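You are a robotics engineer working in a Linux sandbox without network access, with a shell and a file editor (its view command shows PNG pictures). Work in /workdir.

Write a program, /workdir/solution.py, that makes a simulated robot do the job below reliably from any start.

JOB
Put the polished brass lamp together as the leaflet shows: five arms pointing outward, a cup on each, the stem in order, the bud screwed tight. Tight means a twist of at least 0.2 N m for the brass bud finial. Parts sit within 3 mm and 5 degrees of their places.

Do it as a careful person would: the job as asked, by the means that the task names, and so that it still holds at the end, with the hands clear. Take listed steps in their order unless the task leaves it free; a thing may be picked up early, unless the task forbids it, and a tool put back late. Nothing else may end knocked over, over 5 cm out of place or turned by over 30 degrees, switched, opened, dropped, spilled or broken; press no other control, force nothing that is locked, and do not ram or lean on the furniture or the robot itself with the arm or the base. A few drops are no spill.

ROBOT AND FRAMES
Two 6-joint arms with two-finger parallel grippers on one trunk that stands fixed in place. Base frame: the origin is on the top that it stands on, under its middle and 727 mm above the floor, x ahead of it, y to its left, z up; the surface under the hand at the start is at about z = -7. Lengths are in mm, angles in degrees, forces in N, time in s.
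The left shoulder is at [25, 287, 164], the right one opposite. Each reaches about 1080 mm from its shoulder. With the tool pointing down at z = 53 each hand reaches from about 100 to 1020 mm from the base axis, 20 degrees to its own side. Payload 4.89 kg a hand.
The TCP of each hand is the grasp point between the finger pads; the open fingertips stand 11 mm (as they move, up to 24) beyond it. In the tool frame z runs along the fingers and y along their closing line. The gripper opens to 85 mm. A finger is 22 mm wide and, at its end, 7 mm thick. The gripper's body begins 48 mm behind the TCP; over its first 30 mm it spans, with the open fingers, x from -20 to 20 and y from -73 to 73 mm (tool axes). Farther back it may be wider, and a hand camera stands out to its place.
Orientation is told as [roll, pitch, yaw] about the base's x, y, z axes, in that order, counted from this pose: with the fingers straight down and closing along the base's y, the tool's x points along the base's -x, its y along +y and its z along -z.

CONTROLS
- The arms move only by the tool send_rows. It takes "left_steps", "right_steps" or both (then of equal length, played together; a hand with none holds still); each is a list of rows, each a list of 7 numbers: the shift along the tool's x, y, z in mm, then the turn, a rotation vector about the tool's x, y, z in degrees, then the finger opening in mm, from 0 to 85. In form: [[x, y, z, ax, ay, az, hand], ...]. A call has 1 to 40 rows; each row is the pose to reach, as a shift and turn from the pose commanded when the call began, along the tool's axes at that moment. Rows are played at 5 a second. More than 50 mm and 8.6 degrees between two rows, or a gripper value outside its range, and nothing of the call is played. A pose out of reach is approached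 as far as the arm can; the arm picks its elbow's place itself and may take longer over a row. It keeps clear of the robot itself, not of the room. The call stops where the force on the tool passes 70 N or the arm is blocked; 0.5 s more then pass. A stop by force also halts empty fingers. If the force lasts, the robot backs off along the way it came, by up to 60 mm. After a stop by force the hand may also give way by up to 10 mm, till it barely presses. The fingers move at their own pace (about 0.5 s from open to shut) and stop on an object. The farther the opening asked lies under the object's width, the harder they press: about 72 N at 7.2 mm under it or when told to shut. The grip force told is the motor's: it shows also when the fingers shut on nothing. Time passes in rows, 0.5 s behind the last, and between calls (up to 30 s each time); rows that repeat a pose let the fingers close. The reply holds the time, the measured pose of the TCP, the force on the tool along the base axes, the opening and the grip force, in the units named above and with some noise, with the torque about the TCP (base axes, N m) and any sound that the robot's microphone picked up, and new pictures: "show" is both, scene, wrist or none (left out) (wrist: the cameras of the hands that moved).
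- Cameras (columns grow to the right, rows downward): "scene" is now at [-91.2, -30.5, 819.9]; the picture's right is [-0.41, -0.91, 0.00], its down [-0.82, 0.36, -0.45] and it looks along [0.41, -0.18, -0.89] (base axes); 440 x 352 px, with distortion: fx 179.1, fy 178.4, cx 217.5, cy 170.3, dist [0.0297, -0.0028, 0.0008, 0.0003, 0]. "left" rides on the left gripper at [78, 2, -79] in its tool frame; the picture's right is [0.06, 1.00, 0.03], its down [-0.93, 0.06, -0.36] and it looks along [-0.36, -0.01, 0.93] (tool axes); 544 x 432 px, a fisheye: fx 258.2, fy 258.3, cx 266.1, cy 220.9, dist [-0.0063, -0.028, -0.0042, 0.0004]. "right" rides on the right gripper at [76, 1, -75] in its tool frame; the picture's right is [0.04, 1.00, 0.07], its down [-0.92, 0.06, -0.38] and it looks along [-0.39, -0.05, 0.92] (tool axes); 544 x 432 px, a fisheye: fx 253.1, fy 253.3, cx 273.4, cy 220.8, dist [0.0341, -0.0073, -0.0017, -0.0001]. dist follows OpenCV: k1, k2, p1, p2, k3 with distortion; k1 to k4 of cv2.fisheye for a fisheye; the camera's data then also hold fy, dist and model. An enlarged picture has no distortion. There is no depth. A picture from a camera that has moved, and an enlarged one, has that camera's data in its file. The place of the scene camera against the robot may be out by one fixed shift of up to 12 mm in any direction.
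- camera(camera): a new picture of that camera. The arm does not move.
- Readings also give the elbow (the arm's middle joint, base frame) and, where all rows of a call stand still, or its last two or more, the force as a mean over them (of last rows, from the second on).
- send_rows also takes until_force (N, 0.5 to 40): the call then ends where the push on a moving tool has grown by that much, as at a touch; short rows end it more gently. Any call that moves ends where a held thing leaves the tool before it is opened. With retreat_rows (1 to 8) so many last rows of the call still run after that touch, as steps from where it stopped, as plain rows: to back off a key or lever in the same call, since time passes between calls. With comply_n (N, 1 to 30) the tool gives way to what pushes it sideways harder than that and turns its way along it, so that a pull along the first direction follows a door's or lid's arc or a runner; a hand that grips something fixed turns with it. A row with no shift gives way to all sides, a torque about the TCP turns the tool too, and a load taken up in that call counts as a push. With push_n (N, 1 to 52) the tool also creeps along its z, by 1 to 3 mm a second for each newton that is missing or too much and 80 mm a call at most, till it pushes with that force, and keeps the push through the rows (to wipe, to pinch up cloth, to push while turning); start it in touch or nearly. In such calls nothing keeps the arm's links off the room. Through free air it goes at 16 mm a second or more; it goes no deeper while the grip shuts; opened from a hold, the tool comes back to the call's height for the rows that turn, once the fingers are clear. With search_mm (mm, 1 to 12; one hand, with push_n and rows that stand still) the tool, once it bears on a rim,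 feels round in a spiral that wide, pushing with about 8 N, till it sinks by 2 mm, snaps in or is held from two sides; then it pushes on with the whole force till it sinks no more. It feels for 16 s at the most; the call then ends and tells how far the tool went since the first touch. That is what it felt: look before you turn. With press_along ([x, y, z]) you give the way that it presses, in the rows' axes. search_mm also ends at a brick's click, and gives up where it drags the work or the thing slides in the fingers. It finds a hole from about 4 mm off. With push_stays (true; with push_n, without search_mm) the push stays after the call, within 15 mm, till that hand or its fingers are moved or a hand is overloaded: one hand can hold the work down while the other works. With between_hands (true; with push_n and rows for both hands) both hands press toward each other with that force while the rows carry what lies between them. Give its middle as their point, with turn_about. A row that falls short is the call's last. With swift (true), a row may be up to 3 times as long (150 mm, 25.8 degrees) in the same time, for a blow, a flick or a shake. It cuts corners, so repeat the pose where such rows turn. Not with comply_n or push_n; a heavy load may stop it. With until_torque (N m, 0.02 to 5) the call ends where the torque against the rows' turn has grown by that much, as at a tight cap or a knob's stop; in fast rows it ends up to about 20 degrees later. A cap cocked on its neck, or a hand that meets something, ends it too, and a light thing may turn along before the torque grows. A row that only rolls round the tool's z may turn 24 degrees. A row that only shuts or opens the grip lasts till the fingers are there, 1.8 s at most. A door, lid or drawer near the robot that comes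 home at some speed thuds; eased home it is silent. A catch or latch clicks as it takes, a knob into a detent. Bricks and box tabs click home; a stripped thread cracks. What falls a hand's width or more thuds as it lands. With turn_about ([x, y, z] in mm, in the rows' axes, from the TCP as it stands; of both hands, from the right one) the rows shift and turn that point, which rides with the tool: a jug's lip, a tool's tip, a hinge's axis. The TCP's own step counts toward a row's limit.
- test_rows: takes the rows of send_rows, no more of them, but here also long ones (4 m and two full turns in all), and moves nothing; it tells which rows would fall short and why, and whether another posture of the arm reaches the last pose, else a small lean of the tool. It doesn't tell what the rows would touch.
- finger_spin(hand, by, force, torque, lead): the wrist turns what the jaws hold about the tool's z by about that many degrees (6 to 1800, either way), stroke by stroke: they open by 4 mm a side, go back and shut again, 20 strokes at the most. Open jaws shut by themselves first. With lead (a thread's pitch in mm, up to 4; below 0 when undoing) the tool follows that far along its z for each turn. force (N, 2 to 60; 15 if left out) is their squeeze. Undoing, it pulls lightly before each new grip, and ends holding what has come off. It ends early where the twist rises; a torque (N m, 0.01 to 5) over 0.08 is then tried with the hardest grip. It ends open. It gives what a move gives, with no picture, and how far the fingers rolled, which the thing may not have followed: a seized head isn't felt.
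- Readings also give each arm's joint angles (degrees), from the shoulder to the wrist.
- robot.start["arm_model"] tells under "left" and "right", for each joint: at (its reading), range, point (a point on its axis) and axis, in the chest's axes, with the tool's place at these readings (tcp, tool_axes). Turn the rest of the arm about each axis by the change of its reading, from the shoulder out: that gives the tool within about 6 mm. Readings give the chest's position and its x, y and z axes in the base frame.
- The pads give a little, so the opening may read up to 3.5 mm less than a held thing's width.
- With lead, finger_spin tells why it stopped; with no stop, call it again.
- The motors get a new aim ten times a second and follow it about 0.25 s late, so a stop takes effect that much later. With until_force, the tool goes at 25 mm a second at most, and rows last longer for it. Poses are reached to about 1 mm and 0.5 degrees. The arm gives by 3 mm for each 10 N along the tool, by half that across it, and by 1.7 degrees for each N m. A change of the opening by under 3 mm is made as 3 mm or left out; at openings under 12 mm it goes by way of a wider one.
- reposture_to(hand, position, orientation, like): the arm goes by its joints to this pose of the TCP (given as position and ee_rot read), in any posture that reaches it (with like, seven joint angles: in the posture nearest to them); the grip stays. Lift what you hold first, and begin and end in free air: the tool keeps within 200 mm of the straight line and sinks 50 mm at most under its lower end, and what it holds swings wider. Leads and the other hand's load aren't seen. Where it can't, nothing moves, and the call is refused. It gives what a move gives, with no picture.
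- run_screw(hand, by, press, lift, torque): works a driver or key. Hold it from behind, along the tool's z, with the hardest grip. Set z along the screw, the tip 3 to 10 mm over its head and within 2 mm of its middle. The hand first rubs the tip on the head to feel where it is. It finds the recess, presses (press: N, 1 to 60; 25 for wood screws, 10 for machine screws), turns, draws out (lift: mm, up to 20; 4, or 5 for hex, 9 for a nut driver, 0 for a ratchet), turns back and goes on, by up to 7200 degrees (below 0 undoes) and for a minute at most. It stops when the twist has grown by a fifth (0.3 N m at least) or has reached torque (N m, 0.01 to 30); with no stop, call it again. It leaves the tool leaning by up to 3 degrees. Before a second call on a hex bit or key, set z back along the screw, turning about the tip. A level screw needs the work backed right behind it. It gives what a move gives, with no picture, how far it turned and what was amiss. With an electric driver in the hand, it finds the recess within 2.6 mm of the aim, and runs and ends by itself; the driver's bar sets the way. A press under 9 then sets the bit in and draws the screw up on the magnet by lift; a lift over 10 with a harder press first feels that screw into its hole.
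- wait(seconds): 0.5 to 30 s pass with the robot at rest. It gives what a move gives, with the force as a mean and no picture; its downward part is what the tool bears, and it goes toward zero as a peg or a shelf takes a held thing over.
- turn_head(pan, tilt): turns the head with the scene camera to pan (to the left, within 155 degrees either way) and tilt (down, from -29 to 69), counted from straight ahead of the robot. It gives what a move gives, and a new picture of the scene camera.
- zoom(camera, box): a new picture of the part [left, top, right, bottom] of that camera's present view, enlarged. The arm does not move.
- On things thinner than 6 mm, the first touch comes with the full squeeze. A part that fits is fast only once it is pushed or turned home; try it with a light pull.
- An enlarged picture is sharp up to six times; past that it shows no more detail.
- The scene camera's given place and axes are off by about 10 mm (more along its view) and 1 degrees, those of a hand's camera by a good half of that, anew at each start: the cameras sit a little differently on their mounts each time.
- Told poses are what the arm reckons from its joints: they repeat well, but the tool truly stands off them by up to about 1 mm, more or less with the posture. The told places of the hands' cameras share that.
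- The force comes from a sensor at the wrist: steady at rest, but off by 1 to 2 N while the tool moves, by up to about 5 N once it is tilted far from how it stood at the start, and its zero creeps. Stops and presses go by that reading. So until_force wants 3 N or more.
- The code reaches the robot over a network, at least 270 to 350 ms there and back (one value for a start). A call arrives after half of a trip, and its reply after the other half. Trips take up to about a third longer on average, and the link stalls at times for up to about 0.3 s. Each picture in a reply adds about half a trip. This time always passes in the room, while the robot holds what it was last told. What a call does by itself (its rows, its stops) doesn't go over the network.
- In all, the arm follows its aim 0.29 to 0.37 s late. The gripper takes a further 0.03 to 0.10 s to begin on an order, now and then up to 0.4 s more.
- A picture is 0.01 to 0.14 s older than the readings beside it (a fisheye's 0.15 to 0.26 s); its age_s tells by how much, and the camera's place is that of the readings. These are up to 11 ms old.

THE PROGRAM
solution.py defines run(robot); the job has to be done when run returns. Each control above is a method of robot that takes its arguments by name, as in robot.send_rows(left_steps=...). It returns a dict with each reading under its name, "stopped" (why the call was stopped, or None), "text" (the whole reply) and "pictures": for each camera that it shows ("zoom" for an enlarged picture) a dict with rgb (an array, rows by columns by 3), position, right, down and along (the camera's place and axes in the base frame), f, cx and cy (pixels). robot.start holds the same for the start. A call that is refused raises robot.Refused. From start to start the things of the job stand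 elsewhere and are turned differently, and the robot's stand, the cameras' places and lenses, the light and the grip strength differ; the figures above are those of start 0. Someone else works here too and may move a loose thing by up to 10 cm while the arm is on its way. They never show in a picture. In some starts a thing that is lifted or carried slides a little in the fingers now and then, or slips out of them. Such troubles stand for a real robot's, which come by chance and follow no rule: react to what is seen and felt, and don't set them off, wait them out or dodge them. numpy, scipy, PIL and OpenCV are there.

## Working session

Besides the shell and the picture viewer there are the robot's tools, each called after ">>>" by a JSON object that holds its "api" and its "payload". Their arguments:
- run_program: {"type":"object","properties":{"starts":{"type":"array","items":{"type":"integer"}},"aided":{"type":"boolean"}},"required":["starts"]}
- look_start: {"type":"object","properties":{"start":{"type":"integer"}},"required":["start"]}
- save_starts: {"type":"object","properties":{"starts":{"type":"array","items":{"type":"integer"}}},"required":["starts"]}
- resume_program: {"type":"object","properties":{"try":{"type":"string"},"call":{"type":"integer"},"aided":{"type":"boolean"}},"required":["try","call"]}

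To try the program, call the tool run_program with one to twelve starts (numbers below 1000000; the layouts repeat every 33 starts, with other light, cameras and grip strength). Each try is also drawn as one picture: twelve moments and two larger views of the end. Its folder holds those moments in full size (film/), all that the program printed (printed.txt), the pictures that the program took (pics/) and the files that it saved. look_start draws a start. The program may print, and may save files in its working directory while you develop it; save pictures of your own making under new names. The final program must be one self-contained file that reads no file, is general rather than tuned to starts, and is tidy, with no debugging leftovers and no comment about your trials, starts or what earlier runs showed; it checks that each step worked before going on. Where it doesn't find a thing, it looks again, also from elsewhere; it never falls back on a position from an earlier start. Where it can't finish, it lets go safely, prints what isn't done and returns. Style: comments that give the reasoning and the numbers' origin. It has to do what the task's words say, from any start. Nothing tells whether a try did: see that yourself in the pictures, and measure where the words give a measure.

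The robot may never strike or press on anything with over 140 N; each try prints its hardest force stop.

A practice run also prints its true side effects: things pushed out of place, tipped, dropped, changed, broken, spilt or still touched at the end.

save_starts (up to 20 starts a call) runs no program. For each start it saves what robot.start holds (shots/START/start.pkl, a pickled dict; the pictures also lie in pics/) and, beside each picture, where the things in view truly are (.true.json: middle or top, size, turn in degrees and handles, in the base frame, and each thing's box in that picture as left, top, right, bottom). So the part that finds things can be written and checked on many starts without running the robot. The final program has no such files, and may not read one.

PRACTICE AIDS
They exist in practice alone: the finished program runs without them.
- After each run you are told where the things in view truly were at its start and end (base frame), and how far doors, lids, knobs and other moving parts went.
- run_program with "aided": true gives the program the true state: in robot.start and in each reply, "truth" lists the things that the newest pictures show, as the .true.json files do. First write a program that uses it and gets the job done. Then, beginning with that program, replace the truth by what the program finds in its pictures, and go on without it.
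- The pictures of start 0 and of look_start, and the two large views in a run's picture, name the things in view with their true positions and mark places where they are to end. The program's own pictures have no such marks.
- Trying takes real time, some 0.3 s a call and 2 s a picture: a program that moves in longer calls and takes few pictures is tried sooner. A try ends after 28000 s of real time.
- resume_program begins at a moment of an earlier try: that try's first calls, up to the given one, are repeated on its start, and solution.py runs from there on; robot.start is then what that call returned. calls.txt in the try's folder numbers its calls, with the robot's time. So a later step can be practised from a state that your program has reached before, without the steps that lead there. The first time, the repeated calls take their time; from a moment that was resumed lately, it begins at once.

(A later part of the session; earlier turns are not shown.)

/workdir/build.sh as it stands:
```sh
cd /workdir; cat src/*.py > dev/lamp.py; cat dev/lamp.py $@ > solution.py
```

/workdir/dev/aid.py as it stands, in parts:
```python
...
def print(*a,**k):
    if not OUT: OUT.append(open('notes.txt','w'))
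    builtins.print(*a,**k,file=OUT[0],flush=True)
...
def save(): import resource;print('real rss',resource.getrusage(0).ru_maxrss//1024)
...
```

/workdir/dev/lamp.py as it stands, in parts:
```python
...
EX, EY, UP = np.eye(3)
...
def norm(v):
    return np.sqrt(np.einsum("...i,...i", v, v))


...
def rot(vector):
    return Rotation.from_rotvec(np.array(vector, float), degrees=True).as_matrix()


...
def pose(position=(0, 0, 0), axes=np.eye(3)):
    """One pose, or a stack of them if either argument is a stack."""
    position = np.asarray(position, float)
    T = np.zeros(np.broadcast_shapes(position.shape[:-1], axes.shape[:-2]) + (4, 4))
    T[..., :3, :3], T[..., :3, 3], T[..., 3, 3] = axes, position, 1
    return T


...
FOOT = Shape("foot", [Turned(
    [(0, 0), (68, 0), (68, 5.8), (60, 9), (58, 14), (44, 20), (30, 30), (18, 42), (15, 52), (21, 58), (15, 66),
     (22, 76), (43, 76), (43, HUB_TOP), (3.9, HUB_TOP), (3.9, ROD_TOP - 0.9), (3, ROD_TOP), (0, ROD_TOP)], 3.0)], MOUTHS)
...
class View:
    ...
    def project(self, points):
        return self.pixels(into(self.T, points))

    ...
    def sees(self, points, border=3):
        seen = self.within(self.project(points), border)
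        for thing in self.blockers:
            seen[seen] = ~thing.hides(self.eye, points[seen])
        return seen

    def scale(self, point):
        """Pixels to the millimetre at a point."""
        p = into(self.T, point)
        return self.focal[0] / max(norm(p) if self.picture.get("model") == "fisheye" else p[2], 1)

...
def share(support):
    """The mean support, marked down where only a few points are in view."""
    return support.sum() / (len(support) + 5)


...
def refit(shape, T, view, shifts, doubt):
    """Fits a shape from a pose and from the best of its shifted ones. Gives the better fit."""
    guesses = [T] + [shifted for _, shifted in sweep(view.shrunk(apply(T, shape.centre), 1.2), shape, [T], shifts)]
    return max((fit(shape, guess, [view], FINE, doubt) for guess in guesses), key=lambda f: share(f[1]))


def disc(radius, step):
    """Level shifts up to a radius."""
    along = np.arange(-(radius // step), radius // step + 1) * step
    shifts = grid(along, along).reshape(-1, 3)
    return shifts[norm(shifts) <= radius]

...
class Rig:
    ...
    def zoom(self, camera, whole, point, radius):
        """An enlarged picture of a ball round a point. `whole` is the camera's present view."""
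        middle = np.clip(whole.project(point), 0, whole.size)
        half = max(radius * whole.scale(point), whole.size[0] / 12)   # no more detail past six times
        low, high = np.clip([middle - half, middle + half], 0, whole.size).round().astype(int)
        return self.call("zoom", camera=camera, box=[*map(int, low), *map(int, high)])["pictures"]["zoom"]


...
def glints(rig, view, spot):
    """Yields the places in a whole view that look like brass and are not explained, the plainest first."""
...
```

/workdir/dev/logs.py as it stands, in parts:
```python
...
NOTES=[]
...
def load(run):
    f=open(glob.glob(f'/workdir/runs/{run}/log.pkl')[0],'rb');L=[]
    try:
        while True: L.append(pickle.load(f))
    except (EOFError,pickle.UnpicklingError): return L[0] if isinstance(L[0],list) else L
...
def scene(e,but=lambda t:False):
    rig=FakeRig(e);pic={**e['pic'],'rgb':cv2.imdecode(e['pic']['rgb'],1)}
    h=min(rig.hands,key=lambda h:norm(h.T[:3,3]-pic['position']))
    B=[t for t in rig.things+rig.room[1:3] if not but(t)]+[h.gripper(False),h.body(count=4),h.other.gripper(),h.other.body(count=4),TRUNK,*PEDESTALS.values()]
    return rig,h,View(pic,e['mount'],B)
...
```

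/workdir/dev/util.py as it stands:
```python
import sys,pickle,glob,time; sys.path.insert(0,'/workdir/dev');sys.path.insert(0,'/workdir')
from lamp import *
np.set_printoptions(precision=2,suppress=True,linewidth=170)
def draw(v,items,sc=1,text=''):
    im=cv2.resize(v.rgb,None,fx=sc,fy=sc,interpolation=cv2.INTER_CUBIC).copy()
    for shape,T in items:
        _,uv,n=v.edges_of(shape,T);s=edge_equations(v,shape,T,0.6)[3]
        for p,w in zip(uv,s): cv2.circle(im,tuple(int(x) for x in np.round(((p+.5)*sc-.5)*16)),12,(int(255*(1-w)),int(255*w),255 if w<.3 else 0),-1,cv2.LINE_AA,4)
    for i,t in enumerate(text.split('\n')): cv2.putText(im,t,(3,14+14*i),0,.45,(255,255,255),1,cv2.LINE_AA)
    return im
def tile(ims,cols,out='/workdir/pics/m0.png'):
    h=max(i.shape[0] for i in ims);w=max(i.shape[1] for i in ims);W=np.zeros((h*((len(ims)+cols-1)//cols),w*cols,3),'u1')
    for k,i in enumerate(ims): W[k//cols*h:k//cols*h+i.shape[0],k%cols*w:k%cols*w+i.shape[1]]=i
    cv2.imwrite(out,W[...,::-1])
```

```bash
cd /workdir && cat dev/e9.py dev/aid.py dev/logs.py dev/t14.py; grep -n -i -B3 -A3 "refus" runs/034_start94/calls.txt | cut -c1-250 | head -40; grep -n -i -B4 -A3 "refus" runs/034_start94/notes.txt | cut -c1-250 | head -30
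```

```text
_run=run
def run(robot):
    t0=time.time()
    try: _run(robot)
    except Exception: print(traceback.format_exc())
    print('real',time.time()-t0,'cpu',time.process_time())
    save()

# ---- development only
import pickle,time,traceback
np.set_printoptions(precision=2,suppress=True,linewidth=170)
import builtins
OUT=[]
def print(*a,**k):
    if not OUT: OUT.append(open('notes.txt','w'))
    builtins.print(*a,**k,file=OUT[0],flush=True)
LOG=[];LOGF=[];RIG=[None]
KIND={'branch lamp foot':FOOT,'brass lamp arm':BRANCH,'small oil cup':CUP,'brass bell piece':BELL,'brass ball piece':BALL,'brass column':COLUMN,'large oil bowl':BOWL,'brass collar':COLLAR,'brass bud finial':BUD}
def from_truth(rig,truth):
    if isinstance(truth,dict): truth=truth['things']
    C=np.array([a['centre'] for a in truth if 'arm' in a['name']]);d=C[-1]-C[0]
    z0=[t for t in truth if 'foot' in t['name']][0]['foot_top_z'][0]
    rig.set_bench(pose([*C.mean(0)[:2],z0],rot(heading(d)*UP)))
    for t in truth:
        s=KIND.get(t['name'])
        if s is None: continue
        R=rot((t['yaw']-18*(s is FOOT))*UP)
        if s is BRANCH: R=rig.bench[:3,:3]@rot(90*UP)@rot(t['tilt']*EY)
        rig.things.append(Thing(s,pose(t['centre'],R)@pose(-s.centre),0 if t['tilt']<6 else 15))
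def brief(v):
    if isinstance(v,tuple): return ' '.join(map(brief,v))
    if isinstance(v,np.ndarray) and v.shape==(4,4): return '[%.1f %.1f %.1f t%.1f h%.1f]'%(*v[:3,3],angle(v[:3,2],UP),heading(v[:,0]))
    if isinstance(v,np.ndarray): return '['+' '.join('%.2f'%x for x in v.ravel())+']'
    if isinstance(v,(float,np.floating)): return '%.3g'%v
    return str(v)
def note(tag,view=None,**k):
    rig=RIG[0];e=dict(tag=tag,**k)
    if view is not None:
        e.update(pic={**view.picture,'rgb':cv2.imencode('.png',view.rgb)[1]},mount=inv(view.told)@view.T,bench=rig.bench,
          things=[(t.shape.name,t.T) for t in rig.things],reading={a:b for a,b in rig.reading.items() if a not in('pictures','text','arm_model')},truth=TRUTH[0],
          held={h.side:h.held and (h.held.shape.name,h.held.T) for h in rig.hands})
    if not LOG: LOGF.append(open('log.pkl','wb'))
    pickle.dump(e,LOGF[0]);LOGF[0].flush();LOG.append(0);print(len(LOG)-1,'%.0fs'%rig.reading['time'],tag,' '.join(f'{a}={brief(b)}' for a,b in k.items()))
CAP=[3000];TRUTH=[None];_call=Rig.call;_init=Rig.__init__
def call(self,control,**a):
    if self.reading['time']>CAP[0]: raise RuntimeError('time cap')
    r=_call(self,control,**a)
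    if r.get('pictures'): TRUTH[0]=r.get('truth')
    if r.get('stopped') and 'as much as was asked' not in r['stopped']: print('   STOP',control,r['stopped'][:150])
    for l in r.get('text','').split('\n'):
        if 'sound' in l or 'heard' in l or 'leant' in l: print('   ',l)
    return r
def init(self,robot): RIG[0]=self;_init(self,robot)
Rig.call=call;Rig.__init__=init
def save(): import resource;print('real rss',resource.getrusage(0).ru_maxrss//1024)
def say(h,tag=''):
    r=h.rig.reading
    print(tag,'t',r['time'],h.T[:3,3],h.read('ee_rot'),'F',h.read('ft_force'),'M',h.read('wrist_torque'),'gap',h.read('finger_gap'),h.read('finger_force'),'|',r['stopped'],[l for l in r['text'].split('\n') if not l.startswith(('left_','right_','chest','head','time','stopped'))])
from util import *
import lamp
SH={s.name:s for s in (FOOT,BRANCH,CUP,BELL,BALL,COLUMN,BOWL,COLLAR,BUD)}
KIND={'branch lamp foot':FOOT,'brass lamp arm':BRANCH,'small oil cup':CUP,'brass bell piece':BELL,'brass ball piece':BALL,'brass column':COLUMN,'large oil bowl':BOWL,'brass collar':COLLAR,'brass bud finial':BUD}
NOTES=[]
lamp.note=lambda tag,view=None,**k:NOTES.append(dict(tag=tag,**k))
def load(run):
    f=open(glob.glob(f'/workdir/runs/{run}/log.pkl')[0],'rb');L=[]
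    try:
        while True: L.append(pickle.load(f))
    except (EOFError,pickle.UnpicklingError): return L[0] if isinstance(L[0],list) else L
class FakeRig:
    def __init__(s,e):
        s.reading=e['reading'];s.bench=e['bench'];s.room=furniture(s.bench);s.things=[Thing(SH[n],T) for n,T in e['things'] if n in SH];s.hands=[]
        for side in HANDS:
            h=Hand.__new__(Hand);h.rig,h.side=s,side;hd=e['held'][side];h.held=hd and Thing(SH[hd[0]],hd[1],grip=GRIPS[SH[hd[0]]]);h.opening=float(h.read('finger_gap'));s.hands.append(h)
        s.hands[0].other,s.hands[1].other=s.hands[::-1]
def scene(e,but=lambda t:False):
    rig=FakeRig(e);pic={**e['pic'],'rgb':cv2.imdecode(e['pic']['rgb'],1)}
    h=min(rig.hands,key=lambda h:norm(h.T[:3,3]-pic['position']))
    B=[t for t in rig.things+rig.room[1:3] if not but(t)]+[h.gripper(False),h.body(count=4),h.other.gripper(),h.other.body(count=4),TRUNK,*PEDESTALS.values()]
    return rig,h,View(pic,e['mount'],B)
def truths(e):
    t=e['truth'] or []
    return [x for x in (t['things'] if isinstance(t,dict) else t) if x['name'] in KIND]
from logs import *
L=load(sys.argv[1]);ims=[]
for i in map(int,sys.argv[2:]):
    e=L[i];sh={'spot':FOOT,'foot':FOOT,'branch':BRANCH}.get(e['tag']);items=[]
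    if sh: items=[(sh,e['T'])]
    if 'best' in e: items=[(SH[e['best'][0]],e['best'][1])]
    rig,h,v=scene(e,lambda t:any(t.shape is s and norm(t.T[:3,3]-T[:3,3])<25 for s,T in items))
    ims.append(draw(v,items,text=f"{i} {e['tag']} {items[0][0].name if items else ''} {e.get('share',0):.2f}"))
tile(ims,min(len(ims),3 if len(ims)<10 else 4))
145-142 698s gripped gap=32 F=[0.60 -0.20 0.70] off=[0.03 -0.45 -0.21]
146-Trouble: DROPPED collar from 46.
147-143 711s whole spot=[180.35 30.49 12.07]
148-144 711s glint score=0.0842 busy=0.134 yellow=0.457
149:Trouble: zoom was refused: the op, or a key or number that it needs.
150-145 718s whole spot=[345.98 -225.96 12.07]
151-146 718s glint score=0.0462 busy=0.0602 yellow=0.492
152-147 718s recognise place=[506.27 87.08 9.07] best=collar [530.3 92.6 10.1 t78.2 h38.6] share=0.473 proof=-0.0877 rival=0 in_view=1 propped=False
```

```bash
cd /workdir && cat src/50_find.py
```

```text
# ----------------------------------------------------------------------------
# Finding the mat, the foot and the loose parts.
# ----------------------------------------------------------------------------

MAT_MIDDLE, BRAID = (MAT.low + MAT.high) * (0.5, 0.5, 0), 6   # a light braid, 6 mm wide, hems the dark mat


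def find_mat(views, guess, reach, turns, cell, slack):
    """The bench frame that lays the mat's outline best on the braid, and how much braid was seen.

    It looks `reach` mm round the guess; the views may disagree by `slack` mm.
    """
    sides = np.round(((MAT.high - MAT.low)[:2] - BRAID) / cell).astype(int)
    spare, beside = round(reach / cell), round(7 / cell) + 1
    ground = grid(*((np.arange(-spare, n + spare + 1) - n / 2) * cell for n in sides))
    frames = [guess @ pose(MAT_MIDDLE, rot(turn * UP)) for turn in turns]
    scores = np.zeros((len(views), len(turns), 2 * spare + 1, 2 * spare + 1), np.float32)
    for view, maps in zip(views, scores):
        green = np.log(view.rgb[..., 1].astype(np.float32) + 16)
        for frame, score in zip(frames, maps):
            uv = view.project(apply(frame, ground))
            light, red = sample(green, uv), sample(view.channels[..., 1], uv) * view.within(uv)
            for axis, inward in itertools.product((0, 1), (1, -1)):
                # The braid is much lighter than the red mat on one side, and no darker than the table.
                inner, outer = (light - np.roll(light, -way * beside, axis) for way in (inward, -inward))
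                braid = np.clip(np.minimum(inner, outer + 0.08) / 0.25, 0, 1) \
                    * np.clip(np.roll(red, -inward * beside, axis) / 0.15 - 1.3, 0, 1)
                run = np.cumsum(np.moveaxis(braid, axis, 0), 1)
                run = run[:2 * spare + 1] if inward > 0 else run[sides[axis]:]
                score += np.moveaxis(run[:, sides[1 - axis]:] - run[:, :2 * spare + 1], 0, axis) / (2 * sides.sum())
    window = np.array([1, round(slack / cell), round(slack / cell)])
    agreed = sum(ndimage.maximum_filter(s, 2 * window + 1) + 0.1 * s for s in scores)
    k, *shift = np.unravel_index(agreed.argmax(), agreed.shape)
    return frames[k] @ pose(np.r_[np.subtract(shift, spare) * cell, 0] - MAT_MIDDLE), agreed.max() / 1.1


TWO_ENDED = (BALL, COLUMN, COLLAR)   # these are the same either way up


def attitudes(shape, sight):
    """The ways that a loose part may be turned, 12 to 20 degrees apart. `sight` points to the camera."""
    def ring(count):
        return rot(np.outer(np.linspace(0, 360, max(round(count), 1), endpoint=False), UP))

    if shape is BRANCH:
        turned = [ring(30) @ rot(aspect * EY) @ side
                  for aspect in range(0, 181, 20) for side in ring(18 * np.sin(np.radians(aspect)))]
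    else:   # a turned part looks the same from all sides
        turned = [ring(24 * np.sin(np.radians(aspect))) @ rot(aspect * EY)
                  for aspect in range(0, 91 if shape in TWO_ENDED else 181, 15)]
    return axes_along(sight) @ np.concatenate(turned)


def height_over_ground(bench, points):
    p = into(bench, points)
    on_mat = np.all((p[..., :2] > MAT.low[:2]) & (p[..., :2] < MAT.high[:2]), -1)
    return p[..., 2] - np.where(on_mat, 0, TABLE.high[2])


def on_ground(bench, part):
    """Whether a part rests on the bench, and not only on the rack, the lamp or another part."""
    return height_over_ground(bench, part.skin).min() < 3


def settled(bench, shape, T, eye):
    """The pose slid along the line of sight until the part rests on the mat or the table."""
    sight = eye - apply(T, shape.centre)
    for _ in range(2):
        T = pose(-sight / sight[2] * height_over_ground(bench, apply(T, shape.skin)).min()) @ T
    return T


def fit_lying(bench, shape, T, view, lean=10):
    """Refines the pose of a part that rests on the bench."""
    for reach in FINE:
        T, support = fit(shape, settled(bench, shape, T, view.eye), [view], [reach], (3, 3, 0.1, lean, lean, lean))
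    return T, support


def fit_propped(shape, T, view):
    """Refines the pose of a part that may rest on anything. Its size in the picture tells how far off it is."""
    return fit(shape, T, [view], (4, *FINE), (3, 3, 15, 10, 10, 10), axes_along(view.eye - T[:3, 3]))


def recognise(rig, view, place, radius, kinds, but=(), fallen=()):
    """The part that lies within `radius` of a place, as a Thing, or None if none is plain to see.

    Only `fallen` kinds are looked for on top of other things.
    """
    fits, others = [], [t for t in rig.things if t not in but]
    for shape in kinds:
        coarse = view.shrunk(place, 24 / min(shape.radius, 35))   # so that 15 degrees make a few pixels
        shifts = disc(max(radius, shape.radius - 5), 1.5 / coarse.scale(place))
        found = sweep(coarse, shape, pose(place, attitudes(shape, view.eye - place)) @ pose(-shape.centre), shifts)
        # Seen edge on, a branch matches any straight edge, so it needs many more guesses.
        found = [T for score, T in found[:25 if shape is BRANCH else 5] if score > 0.3]
        ways = [partial(fit_lying, rig.bench)] + [fit_propped] * (shape in fallen)
        guesses = [(T, way, 0) for T in found for way in ways]
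        if shape is not BRANCH:   # in doubt, it stands upright
            guesses += [(T, partial(ways[0], lean=0), 3) for _, T in sweep(coarse, shape, [pose(place - shape.centre)], shifts)]
        for T, way, bonus in guesses:
            T, support = way(shape, T, view)
            part = Thing(shape, T)
            if way is fit_propped and proof(support) > 0:   # it must touch something, and sink into nothing
                gaps = [t.distance(part.skin).min() for t in rig.room[:2] + others]
                if min(gaps[1:]) > 4 or min(gaps) < -4:
                    continue
            if all(t.distance(part.centre) > (-4 if shape is BRANCH else 6) for t in others):
                fits.append((proof(support) + bonus - 5 * (way is fit_propped), way, part))
    if not fits:
        return None
    _, way, best = max(fits, key=lambda f: f[0])
    best.T, support = way(best.shape, best.T, view)
    rival = max([0] + [p for p, _, t in fits if t.shape is not best.shape and norm(t.centre - best.centre) < 20])
    in_view = view.part_in_view(best.shape, best.T)
    note("recognise", view, place=place, best=(best.shape.name, best.T), share=share(support), proof=proof(support), rival=rival, in_view=in_view, propped=way is fit_propped)
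    lead = 2 if abs(unit(view.eye - best.centre) @ best.axis) > 0.96 else 1.3   # end on, all turned parts are mere rings
    if in_view < 0.65:
        return None
    if share(support) > (0.58 if best.shape is BRANCH else 0.64) and proof(support) > max(lead * rival, 20):
        return best
    if best.shape is BRANCH and share(support) > 0.45:
        # A thin tube's rim may mirror the mat away. Such a faint find counts if it is made from two sides.
        for i, (hunch, eye) in enumerate(rig.hunches):
            if hunch.distance(best.skin).max() < 4 and angle(eye - best.centre, view.eye - best.centre) > 12:
                del rig.hunches[i]
                return best
        rig.hunches.append((best, view.eye))
    return None


def glints(rig, view, spot):
    """Yields the places in a whole view that look like brass and are not explained, the plainest first."""
    cell, along = 2, np.arange(-330, 330, 2)
    plan = grid(along, along, -3) + into(rig.bench, spot) * (1, 1, 0)
    ground = apply(rig.bench, plan)
    rough = ground[1::3, 1::3]
    clear = good_sight(view, rough.reshape(-1, 3), 1.15).reshape(rough.shape[:2])
    off_braid = np.abs(box_distance(plan[..., :2], MAT.low[:2], MAT.high[:2]) + 1) > 10
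    flat = sample(view.channels, view.project(ground))
    gx, gy = (cv2.Sobel(flat, cv2.CV_32F, *d, scale=1 / 8) for d in ((1, 0), (0, 1)))
    known, tried = list(rig.things), np.zeros(ground.shape[:2], bool)
    for _ in range(10):
        for thing in set(rig.things) - set(known):
            clear &= ~thing.hides(view.eye, rough.reshape(-1, 3)).reshape(clear.shape)
        known = list(rig.things)
        mask = np.kron(ndimage.minimum_filter(clear, 5), np.ones((3, 3), np.float32))
        # A straight edge has slopes in one direction only; a part has them in all.
        xx, xy, yy = (cv2.GaussianBlur((a * b).sum(-1) * mask * off_braid, (0, 0), 12 / cell)
                      for a, b in ((gx, gx), (gx, gy), (gy, gy)))
        busy = np.sqrt(np.maximum((xx + yy) / 2 - np.hypot((xx - yy) / 2, xy), 0))
        # Brass has far more green than blue, unlike the mat, the braid and the robot.
        yellow = ndimage.maximum_filter(cv2.blur(flat[..., 2] * mask, (3, 3)), 15)
        score = busy * np.clip(4 * yellow - 1.2, 0, 1) * mask * ~tried
        peak = np.unravel_index(score.argmax(), score.shape)
        if score[peak] < 0.025:
            return
        tried |= norm(ground - ground[peak]) < 30
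        sight = view.eye - ground[peak]
        note("glint", None, score=score[peak], busy=busy[peak], yellow=yellow[peak])
        yield ground[peak] + sight / sight[2] * (14 - height_over_ground(rig.bench, ground[peak]))


def good_sight(view, points, stretch=1.0):
    """Which points are in view, near enough and from high enough to make out a part."""
    sight = view.eye - points
    good = (norm(sight) < 480 * stretch) & (angle(sight, UP) < 46 * stretch)
    good[good] = view.sees(points[good], 12)
    return good


STEM = (BELL, BALL, COLUMN, BOWL, COLLAR)
KIT = collections.Counter([*STEM, BUD] + 5 * [BRANCH, CUP])


def known_parts(rig):
    return collections.Counter(t.shape for t in rig.things + [h.held for h in rig.hands] if t and t.shape in KIT)


def missing_parts(rig):
    return KIT - known_parts(rig)


def survey(rig, looks):
    """Looks over the bench until all parts of the kit are known; first near the place where one went missing."""
    find_branches(rig)
    near, rig.lost_at = rig.lost_at, None
    cells = grid(np.arange(-390, 391, 20), np.arange(-1000, 531, 20), 8)
    far = MAT.distance(cells) if near is None else norm((cells - into(rig.bench, near))[..., :2])
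    chance, cells = np.exp(-far / 80), apply(rig.bench, cells)
    for thing in rig.room[1:] + rig.things + [TRUNK, *PEDESTALS.values()]:
        chance *= np.minimum(thing.distance(cells), thing.distance(cells + 40 * UP)) > 5
    for _ in range(looks):
        missing = missing_parts(rig)
        if not missing:
            return
        spot = cells.reshape(-1, 3)[np.argmax(ndimage.gaussian_filter(chance, 4) * chance ** 0.3)]
        eyes = around(spot, [300, 380], [58, 72])
        hand = rig.face(spot, eyes, rig.random.uniform(0, 60, len(eyes)))
        chance[norm(cells - spot) < (30 if hand else 100)] *= 0.1
        if not hand:
            continue
        whole = hand.look()
        note("whole", whole, spot=spot)
        seen = ndimage.binary_erosion(good_sight(whole, cells.reshape(-1, 3)).reshape(chance.shape))
        left = np.where(seen, 0.01, 1)
        kinds = [shape for shape in KIT if shape is not BRANCH or shape in missing]
        fallen, size = missing if sum(missing.values()) < 3 else (), 100 if BRANCH in missing else 70
        for place in glints(rig, whole, spot):
            part = whole.sees(place[None]).all() and recognise(rig, hand.look(place, size), place, 32, kinds, (), fallen)
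            if part:
                rig.things.append(part)
            else:   # worth a look from elsewhere
                left[norm(cells - place) < 40] = 0.5
        chance *= left
        surplus = known_parts(rig) - KIT   # then one of that kind was mistaken: all get another look
        for part in [t for t in rig.things if t.shape in surplus and on_ground(rig.bench, t)]:
            rig.forget(part)
            chance[norm(cells - part.centre) < 40] = 3


def fit_foot(view, guesses, radius, doubt=(10, 10, 10, 0.5, 0.5, 0)):
    """Finds the foot within `radius` of any of the guessed poses; gives its pose and share of support."""
    best = sweep(view.shrunk(guesses[0][:3, 3], 0.6), PLAIN_FOOT, guesses, disc(radius, 2.5))
    T, support = fit(PLAIN_FOOT, best[0][1] if best else guesses[0], [view], (5, 4, 3, 2, 1.5, 1, 1), doubt)
    return pose(T[:3, 3], guesses[0][:3, :3]), share(support)


def turned_to_sockets(T, views):
    """The foot's pose turned about the rod so that its sockets lie on the seen ones."""
    def support(turned):
        return sum(edge_equations(view, SOCKETS, turned, 1.0)[3].sum() for view in views)

    return max((T @ pose(axes=rot(turn * UP)) for turn in range(-36, 36, 2)), key=support)


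def spot_foot(rig):
    """Looks for the foot, wherever on the mat it stands. Gives its pose, the hand and its whole view."""
    guesses = pose(apply(rig.bench, grid(np.arange(-200, 201, 40), np.arange(-640, 181, 40)).reshape(-1, 3)))
    for offset in (0, 0, -200, 200):
        spot = apply(rig.bench, MAT_MIDDLE + offset * EY)
        eyes = around(spot, [450, 500], [66, 74])
        hand = rig.face(spot, eyes, rig.random.uniform(0, 60, len(eyes)))
        if hand:
            whole = hand.look()
            T = fit_foot(whole, guesses, 30)[0]
            T, seen = fit_foot(hand.look(apply(T, 60 * UP), 110), [T], 20)
            note("spot", whole, T=T, share=seen)
            if seen > 0.5:
                return T, hand, whole
    raise Trouble("the foot was not found")


def calibrate(hand, foot):
    """Measures the foot's place and the camera's true place on the hand together, from four sides.

    Once the foot's place is known, it is kept, and two sides will do for the other hand.
    """
    hub, views, places, known = apply(foot.T, 80 * UP), [], [], not foot.margin
    home = heading(hand.shoulder.T[:3, 3] - hub)
    for elevation, turn in ((45, -70), (65, 0), (32, 30), (55, 100), (50, -30), (60, 60), (70, 180), (40, -120)):
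        eyes = around(hub, [260, 340, 420], [elevation], home + turn + np.array([-20, 0, 20]))
        if len(views) < 4 and hand.rig.face(hub, eyes, 3 * norm(eyes - hub), [foot], [hand]):
            view = hand.look(hub, 80, [foot])
            T, seen = fit_foot(view, [foot.T], 35)
            note("foot", view, T=T, share=seen)
            if seen > 0.5:
                views.append(view)
                places.append(T[:3, 3] - (view.eye - view.told[:3, 3]))
    if len(views) < 3 - known:
        raise Trouble("the foot could not be seen from enough sides")
    # First the shifts alone: the foot stands where it was seen, plus the camera's shift.
    doubt = np.array(3 * [0.5 if known else 50] + [1e-3, 1e-3, 5] + [10, 10, 10, 1, 1, 1])
    shifts = solve(np.vstack([np.c_[np.eye(3), -v.told[:3, :3]] for v in views]), np.ravel(places - foot.T[:3, 3]),
                   np.ones(3 * len(views)), 1 / np.r_[doubt[:3], doubt[6:9]] ** 2)
    T, mount = pose(shifts[:3]) @ foot.T, pose(shifts[3:])
    for reach in (4, 3, 2, 1.5, 1.2, 1, 0.7, 0.7):
        for view in views:
            view.T = view.told @ mount
        if reach == 1:
            T = turned_to_sockets(T, views)
        own, lens, offsets, support = map(np.concatenate, zip(*(edge_equations(v, FOOT, T, reach) for v in views)))
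        gone = np.r_[(T - foot.T)[:3, 3] @ T[:3, :3], 0, 0, 0, mount[:3, 3], rotvec(mount[:3, :3])]
        step = solve(np.c_[own, lens], offsets, support / reach ** 2, 1 / doubt ** 2, -gone)
        T, mount = nudge(T, step[:6], FOOT.centre), nudge(mount, step[6:])
    note("calibrated", None, side=hand.side, T=T, mount=mount, share=share(support))
    if share(support) < 0.6:
        raise Trouble("the views of the foot disagree")
    hand.mount, foot.T, foot.margin = mount, T, 0


# A branch in the rack tips by the play of its peg. One that slips out of the fingers
# over its hole mostly comes to rest with the peg's tip in the mouth and its bend on the mat.
STANCES = (pose(axes=rot(3 * EY)), pose((8, 0, 11), rot(33 * EY)))


def find_branches(rig):
    """Finds the branches that stand in the rack's five holes, whichever way they point.

    They tell the rack's place better than the mat does, so the bench is moved to suit them.
    """
    middle, offsets = apply(rig.bench, (0, 0, 40)), []
    for _ in range(2 if rig.holes else 4):
        eyes = around(middle, [300], [55, 65])
        hand = missing_parts(rig)[BRANCH] and rig.face(middle, eyes, rig.random.uniform(0, 100, len(eyes)))
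        for x in range(-112, 113, 56) if hand else []:
            hole = rig.bench @ pose((x, -40, 34.5))
            if any(t.distance(apply(hole, 10 * UP)) < 10 for t in rig.things) or not missing_parts(rig)[BRANCH]:
                continue
            view = hand.look(hole[:3, 3], 95)
            poses = [hole @ pose(axes=rot(turn * UP)) @ stance for turn in range(0, 360, 90) for stance in STANCES]
            fits = [fit(BRANCH, T, [view], FINE, (3, 3, 0.05 if Thing(BRANCH, T).pegged else 3, 2, 3, 3))
                    for _, T in sweep(view.shrunk(middle, 1.0), BRANCH, poses, disc(10, 1))[:3]]
            T, support = max(fits, key=lambda f: share(f[1]), default=(hole, np.zeros(0)))
            note("branch", view, T=T, off=into(hole, T[:3, 3]), share=share(support))
            branch = Thing(BRANCH, T)
            if share(support) > (0.42 if branch.pegged else 0.55):
                rig.things.append(branch)
                if branch.pegged and x not in rig.holes:
                    rig.holes[x] = pose(apply(T, -PEG / 2 * UP) + PEG / 2 * UP, axes_along(UP, T[:3, 0]))
                    offsets.append((T - hole)[:3, 3] * (1, 1, 0))
    if offsets:
        rig.set_bench(pose(np.median(offsets, 0)) @ rig.bench)


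def spot_bench(rig, again):
    """A first idea of the bench from the pictures at the start. If need be, the head looks about for more."""
    views = [View(picture) for picture in rig.robot.start["pictures"].values()]
    for pans in ((), (-30, 0, 30))[again:]:
        views += [View(rig.call("turn_head", pan=pan, tilt=60)["pictures"]["scene"]) for pan in pans]
        # The mat may lie anywhere in the arms' reach ahead, more or less across the robot.
        bench, braid = find_mat(views, pose((350, 350, 4)), 560, np.arange(-48, 40, 2), 5, 15)
        if braid > 0.7:
            return bench
    raise Trouble("the mat was not found")


def get_bearings(rig, again=False):
    """Finds the bench and the foot, and calibrates both hand cameras. Gives the foot."""
    bench = spot_bench(rig, again)
    rig.set_bench(bench, 25)
    for hand in rig.hands:   # up over the rod, wherever that is
        if hand.T[2, 3] < ROD_TOP + 70:
            hand.move(pose((ROD_TOP + 75 - hand.T[2, 3]) * UP) @ hand.T)
    T, hand, whole = spot_foot(rig)
    foot = Thing(FOOT, T, 20)
    rig.things, rig.headroom = [foot], HEADROOM
    calibrate(hand, foot)
    whole.T, bench[2, 3] = whole.told @ hand.mount, foot.T[2, 3]
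    bench, braid = find_mat([whole], bench, 45, np.arange(-3, 3.1, 0.25), 1.5, 0)
    note("bench", None, T=bench, braid=braid)
    rig.set_bench(bench)
    try:
        calibrate(hand.other, foot)
    except Trouble:
        rig.workers = [hand]
    return foot
```

```bash
cd /workdir && sh build.sh dev/aid.py dev/e9.py && grep -n "zoom" runs/034_start94/calls.txt | awk 'NR>=100 && NR<=104' | cut -c1-200; grep -n -E " 7(0[5-9]|1[0-9])\." runs/034_start94/calls.txt | cut -c1-200; head -5 runs/034_start94/calls.txt | cut -c1-200
cat > dev/t35.py <<'E'
from logs import *
L=load('034_start94');e=L[143]
rig,h,v=scene(e)
for place in itertools.islice(lamp.glints(rig,v,e['spot']),3):
    print(place,v.project(place),v.scale(place),v.sees(place[None]),70*v.scale(place), v.picture['dist'],v.picture['f'])
E
cd dev && python3 t35.py
```

```text
396:396 1108.0 s zoom
397:397 1110.8 s zoom
398:398 1113.4 s zoom
399:399 1116.5 s zoom
401:401 1123.3 s zoom
290:290 705.1 s send_rows
291:291 708.9 s wait
292:292 710.9 s send_rows
293:293 711.2 s camera
294:294 715.7 s wait
295:295 718.4 s send_rows
296:296 718.7 s camera
297:297 719.3 s zoom
1 3.1 s send_rows
2 5.4 s send_rows
3 5.8 s camera
4 7.1 s zoom
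5 9.9 s send_rows
[  64.13 -295.38    9.07] [511.56 165.86] 0.6085252722254905 [ True] 42.596769055784335 [-0.02 -0.   -0.    0.  ] 251.1
[ -58.7  -196.85    9.07] [474.44 260.27] 0.5810151956150026 [ True] 40.67106369305018 [-0.02 -0.   -0.    0.  ] 251.1
[ -63.9  -226.16    9.07] [488.14 255.15] 0.5624726152601772 [ True] 39.3730830682124 [-0.02 -0.   -0.    0.  ] 251.1
```

```bash
cd /workdir && cat > solution.py <<'E'
def run(robot):
    for cam in ("left","right"):
        print(cam, {k:v for k,v in robot.start["pictures"][cam].items() if k in ("f","cx","cy","dist")})
        for box in ([469,123,544,208],[469,123,543,208],[469,123,530,208],[480,180,544,260],[0,180,70,260],[0,100,80,190],[440,40,540,140],[400,340,500,432],[230,0,300,60],[230,380,300,432],[30,30,130,130],[0,0,544,432],[100,0,544,432],[500,180,544,260]):
            try:
                r=robot.zoom(camera=cam,box=box);p=r["pictures"]["zoom"];print(box,p["rgb"].shape,round(p["f"]))
            except robot.Refused as e: print(box,e)
E
```

```text
(no output)
```

>>> {"api": "run_program", "payload": {"starts": [94], "aided": true}}

```text
start 94: the program ran to its end; ended at 14 s after 28 calls; force stops 0; side effects: none; picture: runs/035_start94/film.png
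truly, at the start (base frame, mm): branch lamp foot middle [341.0, 19.0, 138.0], turned -93.0 degrees; brass lamp arm middle [212.0, 232.0, 41.0], turned 91.0 degrees; brass lamp arm middle [268.0, 233.0, 41.0], turned 91.0 degrees; brass lamp arm middle [324.0, 234.0, 41.0], turned 91.0 degrees; brass lamp arm middle [380.0, 234.0, 42.0], turned 91.0 degrees; brass lamp arm middle [436.0, 236.0, 41.0], turned 91.0 degrees; small oil cup middle [145.0, 325.0, 11.0], turned -128.0 degrees; small oil cup middle [255.0, 385.0, 17.0], turned -5.0 degrees; small oil cup middle [212.0, 99.0, 17.0], turned -128.0 degrees; small oil cup middle [230.0, -246.0, 17.0], turned 49.0 degrees; small oil cup middle [369.0, 316.0, 17.0], turned 159.0 degrees; brass bell piece middle [329.0, 397.0, 17.0], turned -46.0 degrees; brass ball piece middle [494.0, -81.0, 13.0], turned 123.0 degrees; brass column middle [288.0, -392.0, 30.0], turned -159.0 degrees; large oil bowl middle [474.0, -265.0, 21.0], turned -63.0 degrees; brass collar middle [184.0, 22.0, 12.0], turned 130.0 degrees
truly, at the end (base frame, mm): branch lamp foot middle [341.0, 19.0, 138.0], turned -93.0 degrees; brass lamp arm middle [212.0, 232.0, 41.0], turned 91.0 degrees; brass lamp arm middle [268.0, 233.0, 41.0], turned 91.0 degrees; brass lamp arm middle [324.0, 234.0, 41.0], turned 91.0 degrees; brass lamp arm middle [380.0, 234.0, 42.0], turned 91.0 degrees; brass lamp arm middle [436.0, 236.0, 41.0], turned 91.0 degrees; small oil cup middle [145.0, 325.0, 11.0], turned -128.0 degrees; small oil cup middle [255.0, 385.0, 17.0], turned -5.0 degrees; small oil cup middle [212.0, 99.0, 17.0], turned -128.0 degrees; small oil cup middle [230.0, -246.0, 17.0], turned 49.0 degrees; small oil cup middle [369.0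, 316.0, 17.0], turned 159.0 degrees; brass bell piece middle [329.0, 397.0, 17.0], turned -46.0 degrees; brass ball piece middle [494.0, -81.0, 13.0], turned 123.0 degrees; brass column middle [288.0, -392.0, 30.0], turned -159.0 degrees; large oil bowl middle [474.0, -265.0, 21.0], turned -63.0 degrees; brass collar middle [184.0, 22.0, 12.0], turned 130.0 degrees
left {'f': 231.7, 'cx': 274.4, 'cy': 220.1, 'dist': array([ 0.0603, -0.0164, -0.0011,  0.0002])}
[469, 123, 544, 208] (544, 544, 3) 262
[469, 123, 543, 208] (544, 544, 3) 262
[469, 123, 530, 208] (544, 544, 3) 262
[480, 180, 544, 260] (544, 544, 3) 127
[0, 180, 70, 260] (544, 544, 3) 127
[0, 100, 80, 190] (544, 544, 3) 275
[440, 40, 540, 140] (544, 544, 3) 316
[400, 340, 500, 432] (544, 544, 3) 356
[230, 0, 300, 60] (544, 544, 3) 1048
[230, 380, 300, 432] (544, 544, 3) 1252
[30, 30, 130, 130] (544, 544, 3) 323
[0, 0, 544, 432] (544, 544, 3) 127
[100, 0, 544, 432] (544, 544, 3) 127
[500, 180, 544, 260] (544, 544, 3) 127
right {'f': 251.1, 'cx': 273.7, 'cy': 224.6, 'dist': array([-0.0183, -0.0031, -0.0029,  0.0003])}
[469, 123, 544, 208] (544, 544, 3) 264
[469, 123, 543, 208] (544, 544, 3) 264
[469, 123, 530, 208] (544, 544, 3) 264
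[480, 180, 544, 260] (544, 544, 3) 127
[0, 180, 70, 260] (544, 544, 3) 127
[0, 100, 80, 190] (544, 544, 3) 277
[440, 40, 540, 140] (544, 544, 3) 316
[400, 340, 500, 432] (544, 544, 3) 342
[230, 0, 300, 60] (544, 544, 3) 1016
[230, 380, 300, 432] (544, 544, 3) 1324
[30, 30, 130, 130] (544, 544, 3) 322
[0, 0, 544, 432] (544, 544, 3) 127
[100, 0, 544, 432] (544, 544, 3) 127
[500, 180, 544, 260] (544, 544, 3) 127
```

```bash
cd /workdir/dev && cat > t35.py <<'E'
from logs import *
L=load('034_start94');e=L[143]
rig,h,v=scene(e)
for place in itertools.islice(lamp.glints(rig,v,e['spot']),6):
    print(place,v.project(place),v.scale(place),v.sees(place[None]),70*v.scale(place),NOTES[-1], h.side)
Image=__import__('PIL.Image').Image
Image.fromarray(v.rgb).save('/workdir/pics/m0.png')
E
python3 t35.py; sed -n 140,156p ../runs/034_start94/notes.txt | cut -c1-200; cat e14.py e16.py; ls ../runs/034_start94/pics | sed -n 1,400p | tr '\n' ' ' | cut -c1-300
```

```text
[  64.13 -295.38    9.07] [511.56 165.86] 0.6085252722254905 [ True] 42.596769055784335 {'tag': 'glint', 'score': np.float32(0.08419943), 'busy': np.float32(0.13381563), 'yellow': np.float32(0.45730492)} right
[ -58.7  -196.85    9.07] [474.44 260.27] 0.5810151956150026 [ True] 40.67106369305018 {'tag': 'glint', 'score': np.float32(0.068089604), 'busy': np.float32(0.068089604), 'yellow': np.float32(0.5914191)} right
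[ -63.9  -226.16    9.07] [488.14 255.15] 0.5624726152601772 [ True] 39.3730830682124 {'tag': 'glint', 'score': np.float32(0.0549283), 'busy': np.float32(0.0549283), 'yellow': np.float32(0.8821973)} right
[196.35  22.43  18.07] [272.23 167.79] 0.8667816390285358 [ True] 60.674714731997504 {'tag': 'glint', 'score': np.float32(0.04930477), 'busy': np.float32(0.04930477), 'yellow': np.float32(0.8864634)} right
[-65.92 133.88   9.07] [291.99 333.16] 0.5577008909754121 [ True] 39.03906236827885 {'tag': 'glint', 'score': np.float32(0.041247927), 'busy': np.float32(0.041247927), 'yellow': np.float32(1.0068923)} right
[166.2   22.16   9.07] [285.9  187.79] 0.8287885487313101 [ True] 58.01519841119171 {'tag': 'glint', 'score': np.float32(0.034702267), 'busy': np.float32(0.034702267), 'yellow': np.float32(0.8731606)} right
137 668s peck height=50.5 entry=62.6 offset=[0.67 0.44 0.00] F=[-0.40 0.10 0.40] at=[-0.36 0.39]
138 675s peck height=-0.341 entry=62.6 offset=[-0.67 -0.44 -0.00] F=[-0.90 -1.00 8.80] at=[0.58 0.57]
139 683s placed best=bowl [341.8 19.4 208.4 t0.2 h33.6] moved=[0.07 0.05 0.26] share=0.82 n=214
140 683s pick side=right part=collar T=[184.6 21.4 30.5 t180.0 h-28.1] out=[0.00 0.00 90.00] cost=125 pitch=0
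141 689s again best=collar [184.5 21.9 4.1 t0.0 h0.0] moved=[-0.10 0.56 -0.00] share=0.88 in_view=1
142 698s gripped gap=32 F=[0.60 -0.20 0.70] off=[0.03 -0.45 -0.21]
Trouble: DROPPED collar from 46.
143 711s whole spot=[180.35 30.49 12.07]
144 711s glint score=0.0842 busy=0.134 yellow=0.457
Trouble: zoom was refused: the op, or a key or number that it needs.
145 718s whole spot=[345.98 -225.96 12.07]
146 718s glint score=0.0462 busy=0.0602 yellow=0.492
147 718s recognise place=[506.27 87.08 9.07] best=collar [530.3 92.6 10.1 t78.2 h38.6] share=0.473 proof=-0.0877 rival=0 in_view=1 propped=False
148 718s glint score=0.0434 busy=0.0434 yellow=0.889
149 718s recognise place=[198.71 18.01 18.07] best=collar [184.8 21.5 4.1 t0.0 h-0.0] share=0.822 proof=34.4 rival=3.15 in_view=1 propped=False
150 718s pick side=right part=collar T=[184.8 21.5 30.5 t180.0 h134.0] out=[0.00 0.00 90.00] cost=206 pitch=0
151 734s again best=collar [184.7 21.7 4.1 t0.0 h0.0] moved=[-0.03 0.21 0.01] share=0.888 in_view=1
# stress: drop things on purpose while lifting
_co=close_on;RNG=[];DROPS=collections.Counter()
def close_on(hand,part,tool,load):
    if not RNG: RNG.append(np.random.default_rng(int(abs(sum(hand.rig.robot.start['left_position']))*10)))
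    pegged=part.pegged;_co(hand,part,tool,load);r=RNG[0]
    if part.shape is FOOT or not WANT(part,pegged,r): return
    DROPS[part.shape]+=1;h=r.uniform(30,75 if pegged else 90)
    hand.feel(hand.straight(pose(h*unit((hand.way_out-hand.aim)[:3,3]))@hand.aim,5),15)
    lost,hand.held,hand.rig.lost_at=hand.held,None,hand.T[:3,3];hand.grip(lost.grip.opening)
    raise Trouble(f'DROPPED {lost.shape.name} from {h:.0f}')
def WANT(part,pegged,r): return part.shape is not BRANCH and DROPS[part.shape]<(4 if part.shape is CUP else 1) and r.random()<0.8
CAP[0]=3000
000_left.json 000_left.png 000_right.json 000_right.png 000_scene.json 000_scene.png 004_right.json 004_right.png 005_zoom.json 005_zoom.png 010_zoom.json 010_zoom.png 015_zoom.json 015_zoom.png 019_zoom.json 019_zoom.png 022_zoom.json 022_zoom.png 024_zoom.json 024_zoom.png 029_zoom.json 029_zoom.p
```

```bash
cd /workdir/dev && cat > t36.py <<'E'
from logs import *
r=np.random.default_rng(0);W=[];G=[];WP=[]
for run in sys.argv[1:]:
  for e in load(run):
    if e['tag'] in('lamp','refound') and r.random()<0.7:
        T=e['best'][1]
        rig,h,v=scene(e,lambda t:t.shape is FOOT)
        G.append(e['share'])
        for d in (9,12,20,40):
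            a=r.uniform(0,360);T0=pose(rot(a*UP)@EX*d)@T
            T1,s=refit(FOOT,T0,v,disc(6,0.8),(2,2,0.1,0,0,2))
            if norm((T1-T)[:3,3])>1.5: W.append((share(s),d,norm((T1-T0)[:3,3]),norm((T1-T)[:3,3]),len(s)))
W=np.array(sorted(W,reverse=True));print(len(W));print(W[:12].round(2));print(np.sort(G)[:30].round(2))
E
timeout 550 python3 t36.py $(cd ../runs; ls -d 034_start* 033_start*)
```

```text
335
[[  0.45   9.     7.48   1.98 306.  ]
 [  0.37   9.     6.63   2.67 316.  ]
 [  0.34   9.     6.95   2.27 393.  ]
 [  0.34   9.     6.59   2.41 406.  ]
 [  0.31  12.     8.39   5.15 277.  ]
 [  0.31   9.     6.77   2.68 423.  ]
 [  0.31  12.     7.16   4.98 338.  ]
 [  0.31   9.     6.06   5.09 305.  ]
 [  0.3    9.     6.95   2.62 391.  ]
 [  0.27   9.     7.16   1.84 462.  ]
 [  0.26   9.     7.24   2.26 339.  ]
 [  0.25   9.     6.79   2.53 316.  ]]
[0.48 0.48 0.49 0.49 0.49 0.49 0.5  0.51 0.51 0.51 0.54 0.55 0.55 0.59 0.6  0.61 0.61 0.63 0.63 0.64 0.64 0.65 0.65 0.66 0.66 0.66 0.67 0.67 0.67 0.68]
```

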